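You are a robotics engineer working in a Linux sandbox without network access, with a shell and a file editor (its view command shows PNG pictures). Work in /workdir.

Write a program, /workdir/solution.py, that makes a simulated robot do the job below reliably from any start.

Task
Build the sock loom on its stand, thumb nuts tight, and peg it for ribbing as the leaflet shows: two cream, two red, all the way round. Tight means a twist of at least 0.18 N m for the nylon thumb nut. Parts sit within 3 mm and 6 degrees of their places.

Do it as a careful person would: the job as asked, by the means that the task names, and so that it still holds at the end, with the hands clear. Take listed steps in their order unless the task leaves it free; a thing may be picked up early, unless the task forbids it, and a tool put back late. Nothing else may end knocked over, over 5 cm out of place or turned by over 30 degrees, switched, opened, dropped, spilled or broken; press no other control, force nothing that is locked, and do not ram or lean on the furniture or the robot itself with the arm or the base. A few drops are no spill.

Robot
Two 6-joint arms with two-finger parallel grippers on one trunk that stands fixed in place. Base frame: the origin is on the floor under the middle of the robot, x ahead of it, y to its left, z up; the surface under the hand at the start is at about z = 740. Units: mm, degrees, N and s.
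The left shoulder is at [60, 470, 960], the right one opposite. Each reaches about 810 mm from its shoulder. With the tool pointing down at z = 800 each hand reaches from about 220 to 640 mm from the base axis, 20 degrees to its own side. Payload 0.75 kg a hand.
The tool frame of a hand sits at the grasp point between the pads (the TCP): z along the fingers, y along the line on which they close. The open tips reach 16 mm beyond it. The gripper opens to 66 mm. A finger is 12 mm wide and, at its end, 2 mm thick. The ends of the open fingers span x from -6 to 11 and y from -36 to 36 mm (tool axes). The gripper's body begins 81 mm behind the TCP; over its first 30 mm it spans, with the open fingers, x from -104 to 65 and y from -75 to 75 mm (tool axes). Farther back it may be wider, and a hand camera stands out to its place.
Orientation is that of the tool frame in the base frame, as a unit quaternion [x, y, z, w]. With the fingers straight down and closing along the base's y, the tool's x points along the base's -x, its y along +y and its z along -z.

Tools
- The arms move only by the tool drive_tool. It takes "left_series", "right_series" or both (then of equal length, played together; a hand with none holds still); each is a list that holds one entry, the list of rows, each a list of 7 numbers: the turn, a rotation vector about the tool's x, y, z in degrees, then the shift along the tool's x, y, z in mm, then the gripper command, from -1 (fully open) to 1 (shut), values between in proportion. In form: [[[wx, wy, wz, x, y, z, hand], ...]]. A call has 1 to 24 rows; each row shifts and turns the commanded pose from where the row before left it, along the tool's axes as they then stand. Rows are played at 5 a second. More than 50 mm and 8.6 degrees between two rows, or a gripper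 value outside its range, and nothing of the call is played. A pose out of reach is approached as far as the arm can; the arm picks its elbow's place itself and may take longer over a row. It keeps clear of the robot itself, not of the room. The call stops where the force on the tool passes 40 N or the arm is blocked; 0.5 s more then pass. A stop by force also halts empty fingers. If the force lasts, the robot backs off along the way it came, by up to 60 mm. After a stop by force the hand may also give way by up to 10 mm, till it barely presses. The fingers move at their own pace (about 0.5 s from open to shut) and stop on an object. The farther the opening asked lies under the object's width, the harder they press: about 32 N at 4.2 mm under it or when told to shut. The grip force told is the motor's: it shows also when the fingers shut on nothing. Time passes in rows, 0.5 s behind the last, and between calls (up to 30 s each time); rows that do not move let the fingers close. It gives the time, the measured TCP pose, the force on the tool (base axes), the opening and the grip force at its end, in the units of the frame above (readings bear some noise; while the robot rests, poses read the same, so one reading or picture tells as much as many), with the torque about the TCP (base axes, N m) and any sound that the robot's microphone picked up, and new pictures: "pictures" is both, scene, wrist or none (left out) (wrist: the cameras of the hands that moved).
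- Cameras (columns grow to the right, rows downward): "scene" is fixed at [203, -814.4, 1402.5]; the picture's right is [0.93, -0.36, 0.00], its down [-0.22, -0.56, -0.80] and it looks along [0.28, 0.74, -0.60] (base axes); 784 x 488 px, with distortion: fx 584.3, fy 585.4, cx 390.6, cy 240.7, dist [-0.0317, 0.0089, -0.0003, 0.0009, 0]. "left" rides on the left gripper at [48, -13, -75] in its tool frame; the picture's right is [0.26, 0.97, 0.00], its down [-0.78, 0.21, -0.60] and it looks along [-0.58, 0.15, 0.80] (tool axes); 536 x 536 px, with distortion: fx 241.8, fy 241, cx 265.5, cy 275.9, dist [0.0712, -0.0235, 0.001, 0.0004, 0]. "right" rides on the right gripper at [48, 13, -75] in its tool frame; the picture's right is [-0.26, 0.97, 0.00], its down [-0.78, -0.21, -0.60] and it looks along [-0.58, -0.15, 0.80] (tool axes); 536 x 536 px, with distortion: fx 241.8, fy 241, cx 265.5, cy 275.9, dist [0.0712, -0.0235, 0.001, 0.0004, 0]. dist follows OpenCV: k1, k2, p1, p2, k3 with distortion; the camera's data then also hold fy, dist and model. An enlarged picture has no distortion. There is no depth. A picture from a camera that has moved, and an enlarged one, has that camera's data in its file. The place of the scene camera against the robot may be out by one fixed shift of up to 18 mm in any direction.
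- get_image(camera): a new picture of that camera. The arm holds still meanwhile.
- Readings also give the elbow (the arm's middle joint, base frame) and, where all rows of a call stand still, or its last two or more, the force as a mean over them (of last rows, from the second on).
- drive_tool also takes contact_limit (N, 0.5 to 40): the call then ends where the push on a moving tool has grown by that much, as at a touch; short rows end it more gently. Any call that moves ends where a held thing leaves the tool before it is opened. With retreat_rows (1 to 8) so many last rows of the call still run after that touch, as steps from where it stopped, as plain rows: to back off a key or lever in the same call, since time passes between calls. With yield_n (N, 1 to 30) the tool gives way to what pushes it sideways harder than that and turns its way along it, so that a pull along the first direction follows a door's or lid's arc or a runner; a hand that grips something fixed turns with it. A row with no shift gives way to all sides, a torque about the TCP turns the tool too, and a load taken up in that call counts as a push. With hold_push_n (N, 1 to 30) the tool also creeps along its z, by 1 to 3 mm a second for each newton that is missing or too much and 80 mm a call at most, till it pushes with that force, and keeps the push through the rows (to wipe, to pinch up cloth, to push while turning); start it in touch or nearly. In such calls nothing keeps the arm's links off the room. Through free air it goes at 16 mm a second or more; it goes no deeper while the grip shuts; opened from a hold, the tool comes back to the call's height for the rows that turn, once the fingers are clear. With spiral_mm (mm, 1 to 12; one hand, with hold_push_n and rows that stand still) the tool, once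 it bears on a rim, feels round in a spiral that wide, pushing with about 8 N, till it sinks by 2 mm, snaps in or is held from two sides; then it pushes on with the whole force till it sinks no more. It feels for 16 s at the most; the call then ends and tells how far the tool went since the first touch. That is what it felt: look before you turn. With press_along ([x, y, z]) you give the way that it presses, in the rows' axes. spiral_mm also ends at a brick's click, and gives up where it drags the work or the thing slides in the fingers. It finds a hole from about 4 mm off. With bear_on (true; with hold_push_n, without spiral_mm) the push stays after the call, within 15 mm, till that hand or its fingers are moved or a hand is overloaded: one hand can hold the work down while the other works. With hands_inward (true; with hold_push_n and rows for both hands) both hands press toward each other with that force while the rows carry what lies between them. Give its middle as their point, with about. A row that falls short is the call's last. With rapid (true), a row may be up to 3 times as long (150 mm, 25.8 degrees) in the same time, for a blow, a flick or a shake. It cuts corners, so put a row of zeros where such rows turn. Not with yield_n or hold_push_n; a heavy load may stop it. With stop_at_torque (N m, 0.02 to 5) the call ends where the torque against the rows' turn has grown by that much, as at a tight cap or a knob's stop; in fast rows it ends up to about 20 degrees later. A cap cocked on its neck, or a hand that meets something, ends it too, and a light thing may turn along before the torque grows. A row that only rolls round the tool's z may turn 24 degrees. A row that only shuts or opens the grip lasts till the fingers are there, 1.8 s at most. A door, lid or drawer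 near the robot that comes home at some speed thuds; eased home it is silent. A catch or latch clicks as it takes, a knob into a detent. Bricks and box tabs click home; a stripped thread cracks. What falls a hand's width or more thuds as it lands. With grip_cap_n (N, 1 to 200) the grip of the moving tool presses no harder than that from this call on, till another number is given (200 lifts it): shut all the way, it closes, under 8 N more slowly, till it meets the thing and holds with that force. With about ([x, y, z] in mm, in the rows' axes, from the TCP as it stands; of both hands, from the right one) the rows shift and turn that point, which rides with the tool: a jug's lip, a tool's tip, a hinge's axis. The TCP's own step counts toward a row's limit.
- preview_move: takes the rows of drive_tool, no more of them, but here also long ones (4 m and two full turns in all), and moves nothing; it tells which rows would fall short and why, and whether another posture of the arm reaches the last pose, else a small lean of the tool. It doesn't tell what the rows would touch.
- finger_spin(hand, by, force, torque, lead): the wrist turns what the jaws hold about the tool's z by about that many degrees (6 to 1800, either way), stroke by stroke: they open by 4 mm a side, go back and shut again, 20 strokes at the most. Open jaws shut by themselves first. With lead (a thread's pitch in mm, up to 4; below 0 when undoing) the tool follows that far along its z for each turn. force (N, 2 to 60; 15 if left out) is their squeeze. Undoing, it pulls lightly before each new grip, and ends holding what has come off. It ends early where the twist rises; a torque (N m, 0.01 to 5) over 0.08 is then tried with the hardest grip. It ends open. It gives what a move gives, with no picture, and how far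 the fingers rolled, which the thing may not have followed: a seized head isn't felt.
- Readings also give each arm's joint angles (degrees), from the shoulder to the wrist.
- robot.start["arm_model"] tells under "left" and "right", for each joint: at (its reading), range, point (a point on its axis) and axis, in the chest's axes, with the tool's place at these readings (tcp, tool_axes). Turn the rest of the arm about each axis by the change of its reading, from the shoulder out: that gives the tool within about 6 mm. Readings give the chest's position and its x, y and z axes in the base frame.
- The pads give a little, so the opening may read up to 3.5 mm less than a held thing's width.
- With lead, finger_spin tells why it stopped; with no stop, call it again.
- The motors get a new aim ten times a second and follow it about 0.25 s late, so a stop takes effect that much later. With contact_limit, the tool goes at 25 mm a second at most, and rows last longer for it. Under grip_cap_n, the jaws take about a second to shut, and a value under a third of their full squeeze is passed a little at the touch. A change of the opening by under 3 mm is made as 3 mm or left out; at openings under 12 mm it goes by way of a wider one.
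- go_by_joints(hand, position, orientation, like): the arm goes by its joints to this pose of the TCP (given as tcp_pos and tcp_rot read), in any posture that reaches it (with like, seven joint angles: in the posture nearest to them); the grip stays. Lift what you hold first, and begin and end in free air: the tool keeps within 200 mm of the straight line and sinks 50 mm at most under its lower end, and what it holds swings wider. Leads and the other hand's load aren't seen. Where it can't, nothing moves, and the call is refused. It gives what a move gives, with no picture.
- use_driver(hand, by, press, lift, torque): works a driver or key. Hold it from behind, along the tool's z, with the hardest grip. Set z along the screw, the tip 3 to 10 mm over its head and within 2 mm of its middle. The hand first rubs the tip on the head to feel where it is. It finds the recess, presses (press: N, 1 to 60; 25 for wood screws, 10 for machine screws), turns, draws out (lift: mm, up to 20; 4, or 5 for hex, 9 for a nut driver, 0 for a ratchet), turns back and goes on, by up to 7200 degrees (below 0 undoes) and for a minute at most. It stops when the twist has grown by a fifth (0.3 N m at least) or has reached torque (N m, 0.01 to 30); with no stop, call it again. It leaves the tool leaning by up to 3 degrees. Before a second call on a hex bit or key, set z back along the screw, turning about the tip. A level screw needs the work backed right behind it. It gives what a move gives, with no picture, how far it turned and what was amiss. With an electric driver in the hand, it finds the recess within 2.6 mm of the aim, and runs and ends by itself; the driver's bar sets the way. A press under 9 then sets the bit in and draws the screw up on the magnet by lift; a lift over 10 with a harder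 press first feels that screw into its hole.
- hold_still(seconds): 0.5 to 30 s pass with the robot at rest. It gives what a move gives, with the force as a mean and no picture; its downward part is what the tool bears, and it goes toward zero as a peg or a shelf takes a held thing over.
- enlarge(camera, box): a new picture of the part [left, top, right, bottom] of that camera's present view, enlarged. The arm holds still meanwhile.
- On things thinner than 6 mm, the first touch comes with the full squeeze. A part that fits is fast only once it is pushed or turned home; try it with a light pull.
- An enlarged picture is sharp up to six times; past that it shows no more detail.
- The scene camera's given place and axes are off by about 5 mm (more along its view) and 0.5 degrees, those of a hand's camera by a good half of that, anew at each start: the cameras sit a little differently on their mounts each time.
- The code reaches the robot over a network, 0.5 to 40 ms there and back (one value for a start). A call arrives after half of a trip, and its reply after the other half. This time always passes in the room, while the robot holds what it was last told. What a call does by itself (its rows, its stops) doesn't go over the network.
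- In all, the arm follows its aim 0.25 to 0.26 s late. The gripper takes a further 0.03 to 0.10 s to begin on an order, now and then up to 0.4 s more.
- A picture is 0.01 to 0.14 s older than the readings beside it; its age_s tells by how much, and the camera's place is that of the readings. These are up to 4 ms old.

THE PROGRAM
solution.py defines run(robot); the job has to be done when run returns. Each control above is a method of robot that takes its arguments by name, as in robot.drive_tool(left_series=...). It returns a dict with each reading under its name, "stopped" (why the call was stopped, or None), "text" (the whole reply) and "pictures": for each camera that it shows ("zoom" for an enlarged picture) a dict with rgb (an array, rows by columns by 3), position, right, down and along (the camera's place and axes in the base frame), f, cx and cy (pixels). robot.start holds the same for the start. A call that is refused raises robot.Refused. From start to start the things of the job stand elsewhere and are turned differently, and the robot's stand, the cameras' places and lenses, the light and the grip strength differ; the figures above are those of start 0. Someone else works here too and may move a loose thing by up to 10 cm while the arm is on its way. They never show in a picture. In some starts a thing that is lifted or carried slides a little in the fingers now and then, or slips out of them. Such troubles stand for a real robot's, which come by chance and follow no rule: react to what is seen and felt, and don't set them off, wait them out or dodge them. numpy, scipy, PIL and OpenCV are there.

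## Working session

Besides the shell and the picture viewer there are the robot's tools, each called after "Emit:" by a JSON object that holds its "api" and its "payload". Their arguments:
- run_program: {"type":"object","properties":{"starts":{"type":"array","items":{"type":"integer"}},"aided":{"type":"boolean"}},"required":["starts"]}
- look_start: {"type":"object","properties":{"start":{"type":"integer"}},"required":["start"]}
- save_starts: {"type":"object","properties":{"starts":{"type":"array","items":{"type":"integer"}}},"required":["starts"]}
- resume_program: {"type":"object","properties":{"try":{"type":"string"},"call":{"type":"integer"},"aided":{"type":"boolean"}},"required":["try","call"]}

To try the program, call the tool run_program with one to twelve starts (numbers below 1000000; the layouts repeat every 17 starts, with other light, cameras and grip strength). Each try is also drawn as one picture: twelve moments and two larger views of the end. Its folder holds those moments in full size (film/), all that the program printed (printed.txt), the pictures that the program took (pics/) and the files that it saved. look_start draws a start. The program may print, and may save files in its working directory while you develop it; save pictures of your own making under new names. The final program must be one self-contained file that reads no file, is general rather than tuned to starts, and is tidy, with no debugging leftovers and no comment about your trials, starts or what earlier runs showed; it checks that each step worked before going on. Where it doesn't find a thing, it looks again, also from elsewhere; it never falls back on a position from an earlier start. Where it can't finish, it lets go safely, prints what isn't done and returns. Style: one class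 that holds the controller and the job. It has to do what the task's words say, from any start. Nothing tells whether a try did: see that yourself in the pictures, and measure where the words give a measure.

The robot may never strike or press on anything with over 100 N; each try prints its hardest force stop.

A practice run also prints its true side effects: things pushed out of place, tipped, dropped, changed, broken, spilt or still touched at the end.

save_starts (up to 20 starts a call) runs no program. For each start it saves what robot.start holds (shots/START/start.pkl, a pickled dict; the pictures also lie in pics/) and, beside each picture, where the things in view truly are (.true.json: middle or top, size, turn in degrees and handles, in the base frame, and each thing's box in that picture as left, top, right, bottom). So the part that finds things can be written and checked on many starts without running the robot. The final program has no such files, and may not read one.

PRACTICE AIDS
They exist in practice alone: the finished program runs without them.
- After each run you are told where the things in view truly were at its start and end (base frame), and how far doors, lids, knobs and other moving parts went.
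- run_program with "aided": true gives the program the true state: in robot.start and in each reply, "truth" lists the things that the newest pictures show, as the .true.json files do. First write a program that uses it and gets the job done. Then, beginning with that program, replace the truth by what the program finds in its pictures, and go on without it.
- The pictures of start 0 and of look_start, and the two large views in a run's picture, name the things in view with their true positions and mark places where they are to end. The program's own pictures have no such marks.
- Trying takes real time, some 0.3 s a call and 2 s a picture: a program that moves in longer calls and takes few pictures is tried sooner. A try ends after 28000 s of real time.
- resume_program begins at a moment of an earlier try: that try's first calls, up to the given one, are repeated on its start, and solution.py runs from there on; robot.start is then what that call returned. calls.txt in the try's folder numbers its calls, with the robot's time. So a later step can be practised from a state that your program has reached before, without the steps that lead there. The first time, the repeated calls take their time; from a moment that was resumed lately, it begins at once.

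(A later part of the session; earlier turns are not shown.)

```bash
cd /workdir; cat src/d_find.py
```

```text
# ---------------------------------------------------------------- finding the parts

MAP_AREA = (60, 860, -720, 760)
PLATFORM_EDGE, PLATFORM_TOP = 165, 950
HIGHEST_REST = MAT + 55
SURVEY_SLACK = 0.5


def tint(rgb):
    """Red and blue against green, which shade leaves alone."""
    tone = np.log(cv2.GaussianBlur(rgb.astype(np.float32), (0, 0), 0.8) + 6)
    return tone[..., ::2] - tone[..., 1:2]


def tints_at(view, points, others=()):
    """The tints, against the mat, of those points that the view shows."""
    pixels = project(view, points)[0]
    return sample(tint(view.rgb), pixels[None])[0, shown_points(view, points, pixels, others)] - view.mat_tint


def likeness(view, colour):
    """How like that colour each pixel is, from 0 to 1.  Pale is neither green, dark, nor as warm as the wood."""
    if colour not in view.likeness:
        red, blue = np.moveaxis(tint(view.rgb) - view.mat_tint, -1, 0)
        signs = [(red - 0.8) / 0.4] if colour == "red" else [
            (red + blue - 0.07) / 0.08, (view.wood_warmth - 0.02 - red + blue) / 0.08, (view.tone[..., 1] - 67) / 23]
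        view.likeness[colour] = np.float32(np.clip(signs, 0, 1).prod(0))
    return view.likeness[colour]


def in_colour(view, colour):
    """The view reduced to what has that colour and what has not."""
    return altered(view, tone=np.dstack([1 + 0.5 * cv2.GaussianBlur(likeness(view, colour), (0, 0), 1.2)] * 3))


def disc(radius):
    reach = np.arange(-int(radius), int(radius) + 1)
    return np.uint8(np.hypot(*np.meshgrid(reach, reach)) <= radius)


def cells(points):
    """The rows and columns of points on a height map, which has a cell for each mm."""
    low, high = np.array(MAP_AREA[::2]), np.array(MAP_AREA[1::2])
    index = (np.clip(points[..., :2], low, high - 1) - low + 0.5).astype(int)
    return index[..., 1], index[..., 0]


def ground_map(views, level, step=4):
    """The heights of the table, the mat and what stands around it, and the area in which parts may lie."""
    plans = [plan_view(view, tint(view.rgb) - view.mat_tint, MAP_AREA, level, step) for view in views]
    stack = np.ma.array([plan for plan, _ in plans], mask=[np.dstack([shown == 0] * 2) for _, shown in plans])
    colour = np.ma.median(stack, axis=0)
    shown, colour = ~colour.mask[..., 0], colour.filled(9)
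    green = cv2.morphologyEx(np.uint8((colour[..., 0] < 0.15) & (colour.sum(2) < 0.15)), cv2.MORPH_OPEN, disc(2))
    outlines = cv2.findContours(green, cv2.RETR_EXTERNAL, cv2.CHAIN_APPROX_NONE)[0]
    corners = cv2.boxPoints(cv2.minAreaRect(max(outlines, key=cv2.contourArea)))
    mat = cv2.fillConvexPoly(np.zeros_like(green), np.int32(corners.round()), 1)
    (front, right), (back, left) = corners.min(0), corners.max(0)
    table = np.median(colour[(cv2.dilate(mat, disc(7)) > cv2.dilate(mat, disc(2))) & shown], axis=0)
    foreign = np.uint8(shown & (mat == 0) & (np.linalg.norm(colour - table, axis=2) > 0.22))
    foreign[:, :int(front) + 12] = 0
    foreign = cv2.morphologyEx(cv2.morphologyEx(foreign, cv2.MORPH_OPEN, disc(4)), cv2.MORPH_CLOSE, disc(20))
    behind = np.cumsum(np.maximum.accumulate(foreign, axis=1), axis=1) * step
    beside = (np.arange(len(mat)) < right) | (np.arange(len(mat)) > left)
    tall = np.where(beside[:, None], 60 * foreign, np.minimum(2.2 * behind + 15 * (behind > 0), 260))
    heights = cv2.resize(np.float32(level - (MAT - TABLE) + tall), None, None, step, step, cv2.INTER_NEAREST)
    cv2.fillConvexPoly(heights, np.int32(corners * step), level)
    heights[:, :PLATFORM_EDGE - MAP_AREA[0]] = PLATFORM_TOP
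    area = step * np.array([front - 6, back + 30, right - 35, left + 35]) + np.repeat(MAP_AREA[::2], 2)
    return heights, area


def height_map(ground, parts):
    """The ground with the parts on it."""
    heights = np.zeros_like(ground)
    solids = [carried(part.pose, solid) for part in parts for solid in part.shape.solids]
    for solid in sorted(solids, key=lambda corners: corners[:, 2].max()):
        hull = cv2.convexHull(np.int32(np.transpose(cells(solid)[::-1])))
        cv2.fillConvexPoly(heights, hull, float(solid[:, 2].max()))
    return np.maximum(heights, ground)


def overlap(part, others):
    """Whether the part would share room with one of the others."""
    low, high = part.shape.boxes[0]
    spine = carried(part.pose, np.linspace(low, high, 30) * [0, part.shape.profile is None, 1])
    for other in others:
        local = carried(inv(other.pose), spine)[:, None]
        if ((local > other.shape.boxes[:, 0] - [2, 2, -2]) & (local < other.shape.boxes[:, 1] + [2, 2, -2])).all(2).sum() > 9:
            return True
    return False


def colour_map(views, colour, area, levels, step):
    """How much of the colour all views agree to see at those levels over each place."""
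    total, count = 0, 0
    for view in views:
        for level in levels:
            value, shown = plan_view(view, likeness(view, colour), area, level, step)
            total, count = total + value * shown, count + shown
    return total / np.maximum(count, 1.5 * len(levels))


def patch_scores(image, length, width, angle, step):
    """How well a rounded patch of that size stands out from what surrounds it."""
    half = int((length / 2 + 12) / step)
    x, y = np.meshgrid(*[np.arange(-half, half + 1) * step] * 2)
    along, across = np.tensordot(turn(2, -angle)[:2, :2], [x, y], 1)
    outside = np.hypot(np.maximum(abs(along) - (length - width) / 2, 0), across) - width / 2
    patch, rim = outside < -1, (outside > 3) & (outside < 9)
    return cv2.filter2D(image, -1, np.float32(patch / patch.sum() - rim / rim.sum()))


def round_candidates(shape, colour, views, area, heights, count, step=1.5):
    """Places where a round part of that colour may stand or lie, each with its score and the poses that it may have."""
    places = np.stack(np.meshgrid(np.arange(area[0], area[1], step), np.arange(area[2], area[3], step)), -1)
    floor, angles = heights[cells(places)], np.arange(0, 180, 10)
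    size, least, bands = (11, 0.25, ((36, 46, 52), (20, 28, 36))) if shape is PEG else (25, 0.35, ((14,),))
    for band in bands:
        standing = patch_scores(colour_map(views, colour, area, [floor + z for z in band], step), size, size, 0, step)
        for row, column, score in peaks(standing * (floor < HIGHEST_REST), count + 10, 10 / step):
            x, y = places[row, column]
            spot, levels = shift(x, y, floor[row, column]), np.unique(heights[cells(ring(x, y, 0, 14))].round())
            poses = list(shift(x, y, levels[levels < HIGHEST_REST]))
            if shape is NUT:
                poses += [spot @ turn(2, angle) @ NUT.lying for angle in range(0, 360, 30)]
            elif spot[2, 3] > MAT + TENON:
                poses += [shift(z=-TENON) @ spot]
            if score > least and poses:
                yield score, poses
    if shape is PEG:
        flat = colour_map(views, colour, area, [floor + 6], step)
        lying = np.array([patch_scores(flat, 46, 11, angle, step) for angle in angles])
        for row, column, score in peaks(lying.max(0) * (floor < HIGHEST_REST), count + 3, 14 / step):
            spot = shift(*places[row, column], floor[row, column]) @ turn(2, angles[lying[:, row, column].argmax()])
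            if score > 0.45:
                yield score - 0.2, [spot @ turn(2, end) @ shift(along) @ PEG.lying for end in (0, 180) for along in (-4, 2)]


def colour_share(part, views, others):
    """How much of the round part's body has its colour in the views."""
    body = carried(part.pose, [(0, 0, z) for z in range(17, 51, 3)] if part.shape is PEG else ring(0, 0, 13, 8, 12)[:, :3])
    values = []
    for view in views:
        pixels = project(view, body)[0]
        values += [sample(likeness(view, part.colour), pixels[None])[0, shown_points(view, body, pixels, others)]]
    values = np.concatenate(values)
    return values.mean() if len(values) else 0.0


def on_end(part):
    """Whether it is a round part with its axis upright, so that its heading means nothing."""
    return part.shape.profile is not None and bool(abs(part.pose[2, 2]) > 0.85)


def resting_fit(part, views, others, doubt=(4, 4, 1.5), reaches=(3, 2, 1, 0.7)):
    """Fits a part that rests on something level."""
    return fit(part.shape, part.pose, views, [*doubt, 0.7, 0.7, 0.01 if on_end(part) else 10], others, reaches, SURVEY_SLACK)


def nearby(parts, pose, distance):
    return [part for part in parts if np.linalg.norm(part.pose[:2, 3] - pose[:2, 3]) < distance]


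def find_wooden(shape, count, views, area, level, known):
    """Up to that many wooden parts of one shape that are not yet known."""
    found = []
    for floor in (level, level - (MAT - TABLE), level + 25):
        if len(found) < count:
            headings = np.arange(0, 180 if shape.half_turn else 360, 3.0)
            for pose, _ in wooden_candidates(shape, views, area, floor, 3 * count + 3, 2, headings):
                if len(found) < count and not overlap(make_part(shape, pose), known + found):
                    seen = fit(shape, pose, views, [5, 5, 3, 2, 2, 3], known + found, (4, 2.5, 1.5, 1), SURVEY_SLACK)
                    if seen.share > 0.78 and seen.count > 150:
                        found.append(make_part(shape, seen.pose))
    return found


def find_round(shape, colour, count, views, area, ground, known):
    """Up to that many pegs or nuts of one colour that are not yet known; where none shows well, the likeliest one."""
    heights, found = height_map(ground, [part for part in known if part.shape.profile is None]), []
    likeliest, its_margin = [], -0.14
    candidates = round_candidates(shape, colour, views, area, heights, count) if count else ()
    for _, poses in sorted(candidates, key=lambda candidate: -candidate[0]):
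        middle = carried(poses[0], shape.boxes[0]).mean(0)[None]
        close = [view for view in views if sample(view.free, project(view, middle)[0][None], cv2.INTER_NEAREST)[0, 0]]
        close = sorted(close, key=lambda view: np.linalg.norm(view.camera[:3, 3] - middle))[:8]
        others = nearby(known + found, poses[0], 170)
        poses = [pose for pose in poses if not overlap(make_part(shape, pose), others)]
        if len(found) < count and poses and len(close) > 1 and ground[cells(middle[0])] < MAT + 15:
            part, share = examine(make_part(shape, None, colour), poses, close, others)
            margin = share - (0.66 if on_end(part) else 0.73)
            if margin > its_margin and colour_share(part, close, others) > 0.25 and not overlap(part, others):
                if margin > 0:
                    found.append(part)
                else:
                    likeliest, its_margin = [part], margin
    return found or likeliest


def rested(shape, pose, rest):
    """The pose with the height and the lean of a pose in which the part rests."""
    middle = shift(*shape.boxes[0].mean(0))
    return nudged(rest @ middle, change_between(rest @ middle, pose @ middle) * [1, 1, 0, 0, 0, 1]) @ inv(middle)


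def examine(part, rests, views, others):
    """The round part in the likeliest of these resting poses, and the share of its edges that then show."""
    plain, fits = [in_colour(view, part.colour) for view in views], []
    poses = [resting_fit(altered(part, pose=rest), plain, others, (4, 4, 0.1), (7, 5, 3)).pose for rest in rests]
    for step in shift([0, 2, -2, 2, -2], [0, 2, 2, -2, -2]):
        rough = [resting_fit(altered(part, pose=step @ pose), views, others, reaches=(2.5, 1.5)) for pose in poses]
        best = np.argmax([seen.share for seen in rough])
        fits.append(resting_fit(altered(part, pose=rough[best].pose), views, others, (3, 3, 3)))
        fits[-1].pose = rested(part.shape, fits[-1].pose, rests[best])
        if fits[-1].share > (0.78 if part.shape is PEG else 0.88):
            break
    return altered(part, pose=best_of(fits).pose), best_of(fits).share


def best_of(fits):
    return max(fits, key=lambda seen: seen.share)


def best_fit(shape, starts, views, doubt, others=(), slack=0.001, toll=0.0):
    """The best fit from several starting poses, less a toll for each mm from the first; a good one ends the search."""
    fits, merits = [], []
    for start in starts:
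        fits.append(fit(shape, start, views, doubt, others, (4, 2.5, 1.5, 1, 0.7), slack))
        merits.append(fits[-1].share - toll * np.linalg.norm((fits[-1].pose - starts[0])[:3, 3]))
        if max(merits) > 0.85 - 6 * toll:
            break
    return fits[np.argmax(merits)]


def locate(part, views, others, doubt, slack=0.001):
    """Finds a resting part again, up to some mm from where it was."""
    starts = [shift(x, y) @ part.pose for x, y in ((0, 0), (5, 0), (-5, 0), (0, 5), (0, -5), (6, 6), (-6, 6), (6, -6), (-6, -6))]
    doubt = (*doubt[:5], 0.01) if on_end(part) else doubt
    return best_fit(part.shape, starts, views, doubt, nearby(others, part.pose, 250), slack, toll=0.015)


def locate_leaning(part, view, others):
    """Finds a round part that may lean, lie askew or stand higher or lower than was thought."""
    middle = shift(*part.shape.boxes[0].mean(0))
    changes = np.diag([5, 5, 6, 15, 15, 15])[np.array([True] * 5 + [not on_end(part)])]
    starts = [nudged(part.pose @ middle, change) @ inv(middle) for change in (np.zeros(6), *changes, *-changes)]
    plain, doubt = in_colour(view, part.colour), (4, 4, 3, 8, 8, 0.01 if on_end(part) else 8)
    starts += [fit(part.shape, start, [plain], (4, 4, 0.1, 0.1, 0.1, 0.1), others, (7, 5, 3)).pose for start in starts]
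    return best_fit(part.shape, starts, [view], doubt, others, toll=0.008)


def other_way_up(pose, view, others):
    """Fits a nut on end the other way up, with its disc or its whole height where it is at that pose."""
    starts = [pose @ shift(z=height) @ turn(1, 180) for height in (21, 16)]
    return best_fit(NUT, starts, [view], (3, 3, 3, 0.7, 0.7, 0.01), others)


def nut_merit(seen):
    """Seen from above, a nut that is upside down shows all edges of an upright one too; so it is favoured."""
    return seen.share + 0.14 * (seen.pose[2, 2] < 0 and seen.share > 0.73)


def recognise(part, view, others):
    """Finds a loose part again from close by, whichever way it rests."""
    others, nut_on_end = nearby(others, part.pose, 250), part.shape is NUT and on_end(part)
    fits = [locate(part, [view], others, (4, 4, 2.5, 0.7, 0.7, 5))]
    if nut_on_end:
        fits.append(other_way_up(fits[0].pose, view, others))
    if part.shape.profile is not None and best_of(fits).share < 0.82:
        guesses = [part] + [altered(part, pose=part.pose @ NUT_FLIPPED)] * nut_on_end
        leaning = [locate_leaning(guess, view, others) for guess in guesses]
        fits += [seen for seen in leaning if seen.share > best_of(fits).share + 0.05]
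    return max(fits, key=nut_merit) if nut_on_end else best_of(fits)
```

```bash
cd /workdir; cat src/e_plan.py; sed -n 1,215p src/k_class.py
```

```text
# ---------------------------------------------------------------- choosing grips

HOVER = 60.0
MARGINS, MARGIN_COSTS = (1.5, 3, 5, 8), np.array([np.inf, 9, 3.5, 1, 0])
MOVE_COST = 8.0


def grip(height, tilt, cost=0.0, along=0.0, yaw=0.0, tip=6.5):
    """The tool's pose in a part's frame, with the pads' point that lies tip mm from their ends at that height."""
    return shift(0, along, height) @ turn(2, yaw) @ turn(1, -tilt) @ DOWN @ shift(-3.5, 0, tip - 15.5), cost


def handling(shape, width, gap, entry, spins, grips):
    """Adds to a shape how it is held: its width between the pads, the room that the open pads leave,
    how high over its seat it meets the first rim, the turns that leave it alike, and its grips."""
    shape.width, shape.opening, shape.entry, shape.spins = width, width + 2 * gap, entry, turn(2, spins)
    shape.grips, shape.grip_costs = (np.array(column) for column in zip(*grips))


TILTS, ROUND = (0, 15, 30, 45), np.arange(0, 360, 10)
handling(BAR, 44, 7, 7, [0], [grip(20, sign * tilt, abs(along) / 20, along, yaw) for tilt in TILTS
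                              for sign in (1, -1) for along in (-14, 0, 14) for yaw in (90, -90)])
handling(RAIL, 22, 5, 29, [0, 180], [grip(11, sign * tilt, abs(along) / 20, along, 90) for tilt in TILTS
                                     for sign in (1, -1) for along in range(-64, 65, 16)])
handling(PEG, 14, 4, 14, ROUND, [grip(height, tilt, cost) for tilt in TILTS for height, cost in ((41, 0), (47, 1.5))]
         + [grip(42, 45, 1.5, tip=3)] + [grip(32, tilt, 1, tip=4.5) for tilt in (-90, 90)]
         + [grip(30, tilt, 1.5, tip=3.5) for tilt in (-120, 120)] + [grip(30, tilt, 2, tip=3) for tilt in (-135, 135)])
handling(NUT, 25, 5, 9, ROUND, [grip(11.5, tilt) for tilt in (*TILTS, 90, -90, 120, -120, 135, -135, 180)])


def lattice(low, high, step=12):
    return np.stack(np.meshgrid(*[np.linspace(a, b, 2 + int((b - a) / step)) for a, b in zip(low, high)]), -1).reshape(-1, 3)


GRIPPER_BODY = np.vstack([lattice((-22, -77, -108), (22, 77, -81)), lattice((46, -26, -99), (68, 26, -77)),
                          lattice((-98, -22, -125), (-46, 22, -106)), lattice((-106, -22, -150), (-60, 22, -131), 24),
                          lattice((-32, -32, -240), (32, 32, -120), 40)])


def gripper_points(width):
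    """Points all over the gripper, in the tool's frame."""
    levels = finger_corners(width)[0].reshape(4, 4, 3)
    finger = np.vstack([lattice(*corners[[0, 3]], 8)[::2] for a, b in zip(levels, levels[1:])
                        for corners in np.linspace(a, b, 6, endpoint=False)])
    return np.vstack([finger, finger * [1, -1, 1], GRIPPER_BODY])


def swollen(heights):
    """The height map with everything on it widened by each of the margins."""
    return [cv2.dilate(heights, disc(margin)) for margin in MARGINS]


def headroom(heights, points):
    return points[..., 2] - heights[cells(points)]


def posture_cost(hand, tools):
    """How awkward these poses of the tool are for the arm; infinite where it can't take them."""
    q = backward(hand, tools)
    fine = np.all((q > [-160, -90, 26, -100, 12, -160]) & (q < [160, 64, 165, 100, 118, 160]), -1)
    stretch = np.maximum(45 - q[..., 2], 0) / 8 + np.maximum(q[..., 1] - 58, 0) / 2
    return np.where(fine, stretch + abs(q[..., 3]) / 60 + abs(q[..., 5]) / 120, np.inf)


def grip_costs(shape, pose, maps):
    """What it costs to hold a part at that pose, by hand, grip and spin."""
    tools = pose @ shape.spins @ shape.grips[:, None]
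    tilt = np.degrees(np.arccos(np.clip(-tools[..., 2, 2], -1, 1)))
    cost = np.array([np.maximum(posture_cost(hand, tools), posture_cost(hand, shift(z=HOVER) @ tools)) for hand in SIDE])
    cost += np.where((tilt < 52) & (abs(tools[..., 2, 1]) < 0.2), (tilt / 28) ** 2 + 10 * abs(tools[..., 2, 1]), np.inf)
    reached = np.isfinite(cost).any(0)
    local = gripper_points(shape.opening)
    points, spare = carried(tools[reached], local), np.interp(-local[:, 2], (-10, 80), (0, 5))
    cost[:, reached] += MARGIN_COSTS[sum((headroom(heights, points) > spare).all(1) for heights in maps)]
    return cost + shape.grip_costs[:, None] / 2


def grip_choices(shape, pose, maps, stroke=0):
    """The least cost and the best spin by hand and grip, such that the part can be turned by stroke steps of spin."""
    cost = grip_costs(shape, pose, maps)
    cost = np.max([np.roll(cost, step, 2) for step in range(stroke + 1)], 0)
    return cost.min(2), cost.argmin(2)


def stroke_lengths(cost):
    """By how many degrees a nut can be turned clockwise from each spin of each grip."""
    free = np.array([np.roll(np.isfinite(cost), step, -1) for step in range(29)])
    return 10 * (np.logical_and.accumulate(free).sum(0) - 1)


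def cheapest_move(part, here, seat, there, extra=0.0):
    """The best move between two sets of grip choices: its cost, its hand, and its grip at both ends."""
    shape, total = part.shape, here[0] + there[0]
    best = np.unravel_index(total.argmin(), total.shape)
    return SimpleNamespace(part=part, seat=seat, cost=total[best] + MOVE_COST + extra, hand=list(SIDE)[best[0]],
                           take=shape.spins[here[1][best]] @ shape.grips[best[1]],
                           leave=shape.spins[there[1][best]] @ shape.grips[best[1]])


def first_move(parts, seat, rests, maps_without):
    """The first move of the cheapest way to bring one of the parts to the seat, with two rests at the most."""
    shape, maps = seat.shape, maps_without(parts)
    there = grip_choices(shape, seat.pose, maps, 6 * (shape is NUT))
    heres = [(part, grip_choices(shape, part.pose, maps_without([part]))) for part in parts]
    moves = [cheapest_move(part, here, seat, there) for part, here in heres]
    if min(move.cost for move in moves) > 2 * MOVE_COST + 4 and rests:
        maps = maps_without([])
        between = [grip_choices(shape, rest.pose, maps) for rest in rests]
        tolls = np.array([rest.cost for rest in rests])
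        costs = np.array([choices[0].ravel() for choices in between])
        once = (costs + there[0].ravel()).min(1) + MOVE_COST + tolls
        twice = (costs + (costs + once[:, None]).min(0)).min(1) + MOVE_COST + tolls
        moves += [cheapest_move(part, here, rest, choices, onward) for part, here in heres
                  for rest, choices, onward in zip(rests, between, np.minimum(once, twice))]
    return min(moves, key=lambda move: move.cost)

# ---------------------------------------------------------------- the robot and the job

OPEN = 66.0
PITCH = 1.0
RUNNING_TWIST, MOST_RUNNING_TWIST = 0.11, 0.2
SNUG_TWIST, TIGHT_TWIST = 0.14, 0.28
MOST_MOVES, MOST_TROUBLES = 70, 14
SAG = np.array([0, -1.3, -0.5, 0, 0, 0])
FRICTION = np.array([0.28, 0.75, 0.35, 0.1, 0.1, 0.15])
WHOLE_VIEW, TOP_HALVES = (70, 0, 466, 396), ((0, 0, 290, 290), (246, 0, 536, 290))
CALIBRATION_LOOKS = ((0, 20, 0, 340), (0, 20, 70, 290), (50, 30, 0, 280), (0, 40, 0, 320),
                     (-50, 30, 0, 280), (0, 20, -70, 290), (0, 15, 0, 190))
SURVEY_LOOKS = ((-130, 400, 0), (-20, 400, 5), (80, 400, 15), (170, 400, 25),
                (170, 130, 25), (80, 130, 15), (-20, 130, 5), (-130, 130, 0))


class Trouble(Exception):
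    """A step did not work."""


def make_seat(shape, place, hosts=(), colour=None):
    """A part's place in the loom, in the stand's frame; once filled it stands for that part."""
    return SimpleNamespace(shape=shape, place=place, hosts=hosts, colour=colour, pose=None, play=np.zeros(2),
                           in_loom=True, filled=False, turned=0, tight=False)


def leaflet_steps():
    """The seats of each step: bars, rails, nuts, cream pegs, red pegs."""
    bars = {y: make_seat(BAR, shift(0, 70 * y, 18) @ turn(2, -90 * y)) for y in (1, -1)}
    rails = {x: make_seat(RAIL, shift(36 * x, 0, 28), list(bars.values())) for x in (1, -1)}
    nuts = [make_seat(NUT, shift(36 * x, 76 * y, 48), [bars[y]], "pale") for x in rails for y in bars]
    pegs = [[make_seat(PEG, shift(36 * x, along * y, 34), [rails[x]], colour) for x in rails for along in (12, 36)]
            + [make_seat(PEG, shift(12 * x, -58 * y, 33), [bars[-y]], colour) for x in rails]
            for colour, y in (("pale", 1), ("red", -1))]
    return [list(bars.values()), list(rails.values()), nuts, *pegs]


class LoomBuilder:
    def __init__(self, robot):
        self.robot = robot
        self.readings = robot.start
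        self.aim = {hand: read_pose(robot.start, hand) for hand in SIDE}
        self.stated_mount = {hand: inv(self.aim[hand]) @ camera_pose(robot.start["pictures"][hand]) for hand in SIDE}
        self.lens = {hand: [robot.start["pictures"][hand][key] for key in ("f", "cx", "cy")] for hand in SIDE}
        self.mount = dict(self.stated_mount)
        self.offset = {hand: np.zeros(6) for hand in SIDE}
        self.sag = {hand: SAG for hand in SIDE}
        self.opening = {hand: OPEN for hand in SIDE}
        self.mat_tint = {hand: np.zeros(2, np.float32) for hand in SIDE}
        self.wood_warmth = 0.33
        self.adrift, self.parked, self.busy = set(SIDE), set(), "left"
        self.stand, self.holder, self.held = make_part(STAND, None), None, None
        self.steps = leaflet_steps()
        self.loose, self.sightings = [], []
        self.ground = np.full((MAP_AREA[3] - MAP_AREA[2], MAP_AREA[1] - MAP_AREA[0]), MAT, np.float32)
        self.area, self.surveys = None, 0

    # ------------------------------------------------------------ what is where

    def seats(self):
        return [seat for step in self.steps for seat in step]

    def loom(self):
        """The stand and the parts that are in place on it."""
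        return [self.stand] + [seat for seat in self.seats() if seat.filled]

    def things(self, but=()):
        """All parts that are known to lie on the table."""
        return [part for part in self.loom() + [self.holder] + self.loose
                if part is not None and part.pose is not None and not any(part is other for other in but)]

    def place_loom(self, pose):
        """Takes the stand to be at this pose, and lays out the seats on it, each off by the play of its hosts."""
        self.stand.pose = pose
        for seat in self.seats():
            if seat.hosts and not (seat.filled and seat.shape is RAIL):
                seat.play = np.mean([host.play for host in seat.hosts], 0)
            seat.pose = pose @ shift(*seat.play) @ seat.place

    # ------------------------------------------------------------ moving

    def joints(self, hand):
        """The true joint angles."""
        return read_joints(self.readings, hand) + self.offset[hand]

    def tool(self, hand):
        """The true pose of the tool."""
        return forward(hand, self.joints(hand))[0]

    def aimed(self, hand):
        """The true joint angles that the motors aim at."""
        return backward(hand, self.aim[hand]) + self.offset[hand]

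    def play(self, hand, path, **options):
        """Aims the motors at the joint angles of the path, a row for each step."""
        rows, last, stops = [], self.aim[hand], np.array([self.aimed(hand), *path]) - self.offset[hand]
        if not np.isfinite(stops).all():
            raise Trouble("a pose is out of reach")
        for a, b in zip(stops, stops[1:]):
            step = change_between(last, forward(hand, b)[0])
            count = 1 + int(max(np.linalg.norm(step[:3]) / 46, np.linalg.norm(step[3:]) / 8))
            for pose in forward(hand, np.linspace(a, b, count + 1)[1:])[0]:
                step = change_between(np.eye(4), inv(last) @ pose)
                rows.append(([*step[3:].tolist(), *step[:3].tolist(), 1 - self.opening[hand] / 33], pose))
                last = pose
        self.parked.discard(hand)
        self.busy = hand
        for first in range(0, len(rows), 24):
            batch = rows[first:first + 24]
            self.readings = self.robot.drive_tool(**{hand + "_series": [[row for row, _ in batch]]}, **options)
            self.aim[hand] = batch[-1][1]
            if self.readings["stopped"]:
                self.aim[hand] = read_pose(self.readings, hand)
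                self.adrift.add(hand)
                raise Trouble(self.readings["stopped"])

    def follow(self, hand, path, learn=0.7):
        """Takes the joints along the path, allowing for their sag and friction, and learns the sag anew."""
        way, aims = np.zeros(6), []
        for before, q in zip([self.joints(hand), *path], path):
            way = np.where(abs(q - before) > 0.1 / len(path), np.sign(q - before), way)
            aims.append(q + self.sag[hand] + FRICTION * way)
        self.play(hand, aims)
        sag = self.sag[hand] + learn * np.array([1, 1, 1, 0.5, 0.5, 0.5]) * (path[-1] - self.joints(hand))
        self.sag[hand] = np.clip(sag, SAG - 2, SAG + 2)

    def slide(self, hand, pose, pace=8.0, learn=0.7):
        """Moves the tool straight to the pose, at up to pace mm a row."""
        start = self.tool(hand)
        change = change_between(start, pose)
        count = int(np.ceil(max(np.linalg.norm(change[:3]) / pace, np.linalg.norm(change[3:]) / 5))) + 1
        stride = np.minimum(np.arange(count)[::-1] + 1, 2)
        self.follow(hand, backward(hand, np.array([nudged(start, change * done)
                                                   for done in np.cumsum(stride) / stride.sum()])), learn)

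    def anchor(self, hand):
        """Gives the motors an aim outright, since the sum of many rows strays from what it should be."""
        self.sag[hand], self.aim[hand] = SAG, forward(hand, self.joints(hand) + SAG - self.offset[hand])[0]
        self.readings = self.robot.go_by_joints(
            hand=hand, position=self.aim[hand][:3, 3].tolist(), like=list(self.readings[hand + "_joint angles"]),
            orientation=Rotation.from_matrix(self.aim[hand][:3, :3]).as_quat().tolist())
        self.adrift.remove(hand)

    def clearance(self, hand):
        """A test of whether the gripper and what it holds are well clear of everything at given poses."""
        points = gripper_points(self.readings[hand + "_width"])
        if self.held:
            points = np.vstack([points, carried(self.held.pose, lattice(*self.held.shape.boxes[0]))])
        heights = cv2.dilate(height_map(self.ground, self.things()), np.ones((25, 25)))
        return lambda poses: headroom(heights, carried(poses, points)).min() > 15

    def travel(self, hand, goal):
        """Moves by the joints to those angles, high enough to clear everything, with the other arm out of the way."""
        if not np.isfinite(goal).all():
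            raise Trouble("a pose is out of reach")
        if hand in self.adrift:
            self.anchor(hand)
        start, clear = self.joints(hand), self.clearance(hand)
        for lift in range(0, 31, 2):
            ends = np.array([start, goal]) - [0, lift, 0, 0, 0, 0]
            if clear(forward(hand, np.linspace(*ends, 40))[0]):
                break
        else:
            raise Trouble("there is no free way")
        fine = np.vstack([np.linspace(a, b, 20, endpoint=False) for a, b in zip([start, *ends], [*ends, goal])] + [goal])
        poses = forward(hand, fine)[0]
        steps = change_between(poses[:-1], poses[1:])
        rows = [np.linalg.norm(steps[:, :3], axis=1) / np.repeat([20, 32 if self.held else 42, 20], 20),
                np.linalg.norm(steps[:, 3:], axis=1) / 7, abs(np.diff(fine[:, :3], axis=0)).max(1) / 6]
        done = np.r_[0, np.cumsum(np.max(rows, 0) + 1e-9)]
        stride = np.r_[1, [2] * int(done[-1]), 1, 0.5, 0]
        marks = np.cumsum(stride) / stride.sum() * done[-1]
        self.follow(hand, np.transpose([np.interp(marks, done, joint) for joint in fine.T]))

    def park(self, hand):
        if hand not in self.parked:
            side = SIDE[hand]
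            self.travel(hand, backward(hand, shift(330, -470 * side, 1010) @ turn(2, 10 * side) @ DOWN))
            self.parked.add(hand)

    def reach(self, hand, pose):
        """Brings the tool to the pose, after parking the other arm."""
        self.park("left" if hand == "right" else "right")
        self.travel(hand, backward(hand, pose))

    def set_opening(self, hand, opening):
        if opening != self.opening[hand]:
            self.opening[hand] = opening
            self.play(hand, [self.aimed(hand)])

    def rise(self, hand, height=HOVER):
        """Lifts the tool straight up, as far as the arm reaches."""
        for lift in np.linspace(height, 0, 7):
            pose = shift(z=lift) @ self.tool(hand)
            if backward(hand, pose)[2] > 16:
                return self.slide(hand, pose, 10, 0.3)

    # ------------------------------------------------------------ looking

    def look(self, hand, box):
        picture = self.robot.enlarge(camera=hand, box=[int(edge) for edge in box])["pictures"]["zoom"]
        tool = self.tool(hand)
        view = make_view(picture, tool @ self.mount[hand], tool, self.readings[hand + "_width"])
        return altered(view, hand=hand, motors=read_joints(self.readings, hand),
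                       mat_tint=self.mat_tint[hand], wood_warmth=self.wood_warmth)

    def look_at(self, hand, parts, margin):
        """A view of the parts and that many mm around them."""
        f, *centre = self.lens[hand]
        points = np.vstack([carried(part.pose, lattice(*(part.shape.boxes[0] + [[-margin, -margin, 0], [margin, margin, 0]]), 300))
                            for part in parts])
        pixels = project(SimpleNamespace(camera=self.tool(hand) @ self.mount[hand], f=f, centre=centre), points)[0]
        low, high = np.clip([pixels.min(0) - 8, pixels.max(0) + 8], 0, 536)
        size = max(*(high - low), 120)
```

```bash
cd /workdir; sed -n 216,415p src/k_class.py
```

```text
        corner = np.clip((low + high - size) / 2, 0, 536 - size)
        return self.look(hand, [*corner, *(corner + size)])

    def face(self, hand, spot, bearing, tilt, roll, distance, low=11):
        """Brings the camera to that distance from the spot, which it then sees clear of the fingers."""
        for more in range(0, 40, 3):
            pose = (shift(*spot) @ turn(2, bearing) @ turn(1, -tilt - more) @ DOWN @ turn(2, roll)
                    @ shift(*(turn(1, -low)[:3, 2] * -distance - self.mount[hand][:3, 3])))
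            if np.isfinite(posture_cost(hand, pose)):
                self.reach(hand, pose)
                return True
        return False

    def find_stand(self, view, area):
        """The stand's pose in a view whose camera may be some degrees off, or None."""
        plain, doubt, fits = against_mat(view), [20, 20, 10, 3, 3, 5], []
        for pose, _ in wooden_candidates(STAND, [plain], area, MAT, 5, step=4, headings=np.arange(-45, 46, 3.0)):
            pose = fit(STAND, pose, [plain], doubt, reaches=(25, 20, 15, 10, 6, 3)).pose
            fits.append(fit(STAND, pose, [view], doubt, reaches=(2.5, 2, 1.5, 1, 1)))
        best = max(fits, key=lambda result: result.share * (result.count > 250))
        return best.pose if best.share > 0.75 and best.count > 250 else None

    def calibrate(self):
        """Finds the stand and, from views of it, the errors of the joints and the cameras, and the mat's tint."""
        for hand, side in SIDE.items():
            for x, y in ((435, 20), (500, 20), (370, 20), (435, 150), (435, -110)) * 2:
                self.face(hand, (x, y, MAT), 0, 5, -15 * side, 400)
                place = self.find_stand(self.look(hand, (0, 0, 536, 536)), (200, 700, -300, 340))
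                if place is not None:
                    break
            else:
                raise Trouble("the stand is not to be seen")
            x, y, _ = place[:3, 3]
            self.stand.pose = shift(x, y, MAT) @ turn(2, heading(place))
            outward, tints = np.degrees(np.arctan2(y - SHOULDER[hand][1], x - SHOULDER[hand][0])), []
            for swing, tilt, roll, distance in CALIBRATION_LOOKS:
                if self.face(hand, (x, y, MAT + 20), outward + swing, tilt, roll, distance):
                    view = self.look(hand, WHOLE_VIEW)
                    pose = self.find_stand(view, (x - 200, x + 200, y - 220, y + 220))
                    if pose is not None:
                        self.note_sighting(view, self.stand, pose)
                        tints.append(view.mat_tint + tints_at(view, carried(pose, frame(112, -130, 130, 0)[:, :3])))
            if len(tints) < 3:
                raise Trouble("the stand is seen too seldom")
            self.mat_tint[hand] = np.median(np.vstack(tints), axis=0)
        self.adjust([self.stand])

    def learn_table(self):
        """Maps the table, sharpens the calibration on the wooden parts, and takes stock."""
        views, level = self.survey_views(), self.stand.pose[2, 3]
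        ground, area = ground_map(views, level)
        wood = [self.stand]
        for shape, count in ((RAIL, 2), (BAR, 2), (HOLDER, 1)):
            wood += find_wooden(shape, count, views, area, level, wood)
        warmth = [tints_at(view, carried(part.pose, [(8, y, part.shape.level) for y in (-68, -56, -20, 0, 20, 56, 68)])) @ [1, -1]
                  for view in views for part in wood[1:] if part.shape is not HOLDER]
        self.wood_warmth = np.median(np.concatenate([[self.wood_warmth], *warmth]))
        self.loose = wood[1:]
        for view, part in product(views, wood):
            self.note_sighting(view, part, part.pose)
        self.adjust(wood)
        self.sightings = []
        for view in views:
            view.camera = forward(view.hand, view.motors + self.offset[view.hand])[0] @ self.mount[view.hand]
            view.wood_warmth = self.wood_warmth
        self.ground, self.area = ground_map(views, self.stand.pose[2, 3])
        self.take_stock(views)

    def note_sighting(self, view, part, start):
        """Keeps a part's pose as one picture tells it, with the weight that this deserves."""
        seen = fit(part.shape, start, [view], [5, 5, 5, 2, 2, 2], self.things(but=[part]), (3, 2, 1, 1))
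        if seen.share > 0.75 and seen.count > 100:
            spread = 4 * inv(seen.information + 1e-3 * np.eye(6)) + np.diag(np.repeat([0.35, 0.08], 3) ** 2)
            self.sightings.append(SimpleNamespace(hand=view.hand, motors=view.motors, part=part,
                                                  pose=inv(view.camera) @ seen.pose,
                                                  weight=np.linalg.cholesky(inv(spread)).T))

    def adjust(self, parts):
        """Finds the joints' offsets, the cameras' mounts and the parts' places that suit all sightings."""
        doubt = np.r_[[1.5, 1.5, 1.5, 3, 2, 5, 3, 3, 3, 0.4, 0.4, 0.4] * 2, [50, 50, 0.5, 10] * len(parts)]

        def unpack(x):
            arms = {hand: (x[12 * i:][:6], nudged(self.stated_mount[hand], x[12 * i + 6:][:6]))
                    for i, hand in enumerate(SIDE)}
            return arms, [shift(dx, dy, MAT + dz) @ shift(*part.pose[:2, 3]) @ turn(2, heading(part.pose) + spin)
                          for part, (dx, dy, dz, spin) in zip(parts, x[24:].reshape(-1, 4))]

        def misses(x):
            arms, poses = unpack(x)
            found = [x / doubt]
            for hand, (offset, mount) in arms.items():
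                seen = [s for s in self.sightings if s.hand == hand]
                told = forward(hand, np.array([s.motors for s in seen]) + offset)[0] @ mount @ [s.pose for s in seen]
                truly = np.array([poses[[id(part) for part in parts].index(id(s.part))] for s in seen])
                found.append(([s.weight for s in seen] @ change_between(truly, told)[..., None]).ravel())
            return np.concatenate(found)

        x = least_squares(misses, np.zeros(len(doubt)), loss="soft_l1").x
        arms, poses = unpack(least_squares(misses, x, loss="cauchy", f_scale=2).x)
        for hand, (offset, mount) in arms.items():
            self.offset[hand], self.mount[hand] = offset, mount
        for part, pose in zip(parts, poses):
            part.pose = pose

    def survey_views(self):
        """Pictures of the whole table, taken from other places each time."""
        x, y, _ = self.stand.pose[:3, 3]
        further, wider = ((0, 0), (30, 70), (-40, -50))[self.surveys % 3]
        self.surveys += 1
        views = []
        for (hand, side), (ahead, aside, tilt) in product(SIDE.items(), SURVEY_LOOKS):
            if self.face(hand, (x + ahead + further, y - side * (aside + wider), MAT), 0, tilt, -15 * side, 330, low=2):
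                views += [self.look(hand, box) for box in TOP_HALVES]
        return views

    def loom_wood(self):
        """The wooden parts of the loom, and the same joined into one."""
        wood = [part for part in self.loom() if part.shape.profile is None]
        return wood, make_part(joined(wood), self.stand.pose)

    def find_loom(self, views):
        """Finds the loom again, even if it has been moved."""
        whole, doubt = self.loom_wood()[1], (5, 5, 2, 0.3, 0.3, 3)
        seen = locate(whole, views, [], doubt, SURVEY_SLACK)
        if seen.share < 0.6:
            starts = wooden_candidates(STAND, views, self.area, whole.pose[2, 3], 4, 3, np.arange(-60, 61, 3.0))
            seen = best_fit(whole.shape, [pose for pose, _ in starts], views, doubt, slack=SURVEY_SLACK)
        if seen.share < 0.55:
            raise Trouble("the loom is not to be seen")
        self.place_loom(levelled(seen.pose))

    def inspect(self, seat, views, slack=0.001):
        """Sees whether a part sits in the seat, or a nut on its stud; gives the fit."""
        shape, others = seat.shape, nearby(self.things(but=[seat]), seat.pose, 250)
        starts = [shift(z=height) @ seat.pose for height in ((0, 3.5, 7) if shape is NUT else (0, 5))]
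        seen = best_fit(shape, starts, views, (0.6, 0.6, 4, 2, 2, 0.01) if on_end(seat) else (2, 2, 3, 2, 2, 2), others, slack)
        off = change_between(seat.pose, seen.pose)
        to_fill, to_stay = (0.55, 0.45) if on_end(seat) else (0.7, 0.55)
        seat.filled = seat.tight or bool(
            seen.share > (to_stay if seat.filled else to_fill) and np.linalg.norm(off[:2]) < 3
            and -3 < off[2] < (NUT.entry + 1 if shape is NUT else 3) and np.linalg.norm(off[3:]) < 6)
        return seen

    def take_stock(self, views):
        """Finds where the loom is, which of its seats are filled, and where the loose parts are."""
        self.holder, self.loose = None, []
        self.find_loom(views)
        for step in self.steps:
            for seat in step:
                self.inspect(seat, views, SURVEY_SLACK)
            if not any(seat.filled for seat in step):
                break
        level = self.ground[cells(self.stand.pose[:3, 3])]
        self.holder = next(iter(find_wooden(HOLDER, 1, views, self.area, level, self.things())), None)
        for shape, colour in ((RAIL, None), (BAR, None), (PEG, "red"), (PEG, "pale"), (NUT, "pale")):
            count = sum(seat.shape is shape and seat.colour == colour and not seat.filled for seat in self.seats())
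            if colour:
                self.loose += find_round(shape, colour, count, views, self.area, self.ground, self.things())
            else:
                self.loose += find_wooden(shape, count, views, self.area, level, self.things())

    def telling(self, view, hiding):
        """How many points of the loom's edges the view has to tie it down by, in the weakest direction."""
        wood, whole = self.loom_wood()
        normals = visible_edges(view, whole.shape, whole.pose, hiding + nearby(self.things(but=wood), whole.pose, 250))[2]
        return np.linalg.eigvalsh(normals.T @ normals)[0]

    def measure_loom(self, view, seat, hiding):
        """Brings the loom's pose and the play of the seat's hosts up to date, so that the seat is just where it shows."""
        if self.telling(view, hiding) < 55:
            return
        wood, whole = self.loom_wood()
        seen = locate(whole, [view], hiding + self.things(but=wood), (3, 3, 2, 0.5, 0.5, 1.5))
        if seen.share < 0.52:
            raise Trouble("the loom is not where it was")
        self.place_loom(seen.pose)
        for host in seat.hosts:
            own = fit(host.shape, host.pose, [view], (0.7, 0.7, 0.1, 0.1, 0.1, 0.3), hiding + self.things(but=[host]), (1.5, 1, 0.7))
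            if own.share > 0.6 and own.count > 40:
                host.play = np.clip((inv(seen.pose) @ own.pose - host.place)[:2, 3], -2, 2)
        pivot = shift(*seat.place[:3, 3])
        self.place_loom(levelled(seen.pose @ pivot) @ inv(pivot))

    def measure_held(self, hand, view):
        """Brings the held part's pose in the tool's frame up to date, from all views of it since it last slid."""
        held, view = self.held, altered(view, camera=self.mount[hand], free=view.between)
        swing = 2 if held.shape.profile is None else 6
        starts = [shift(3.5, 0, 9) @ turn(1, angle * swing) @ shift(x - 3.5, 0, z - 9) @ held.pose
                  for angle in (0, 2, -2, 4, -4) for x, z in ((0, 0), (0, 5), (4, 0), (-4, 0))]
        doubt = (2, 0.7, 2, 1, swing / 2, 1)
        seen = best_fit(held.shape, starts, [view], doubt)
        (before, depth), (now, _) = (project(view, carried(pose, held.shape.boxes[0])) for pose in (held.pose, seen.pose))
        if seen.share > 0.6 and (np.linalg.norm(now - before, axis=1) * depth / view.f).max() > 1.5:
            held.pose, held.views = seen.pose, []
        held.views = held.views[-3:] + [view]
        seen = fit(held.shape, held.pose, held.views, doubt, reaches=(1.5, 1, 0.7, 0.5))
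        if seen.share < 0.45:
            raise Trouble(f"the {held.shape.name} is not as it should be in the fingers")
        held.pose = seen.pose
```

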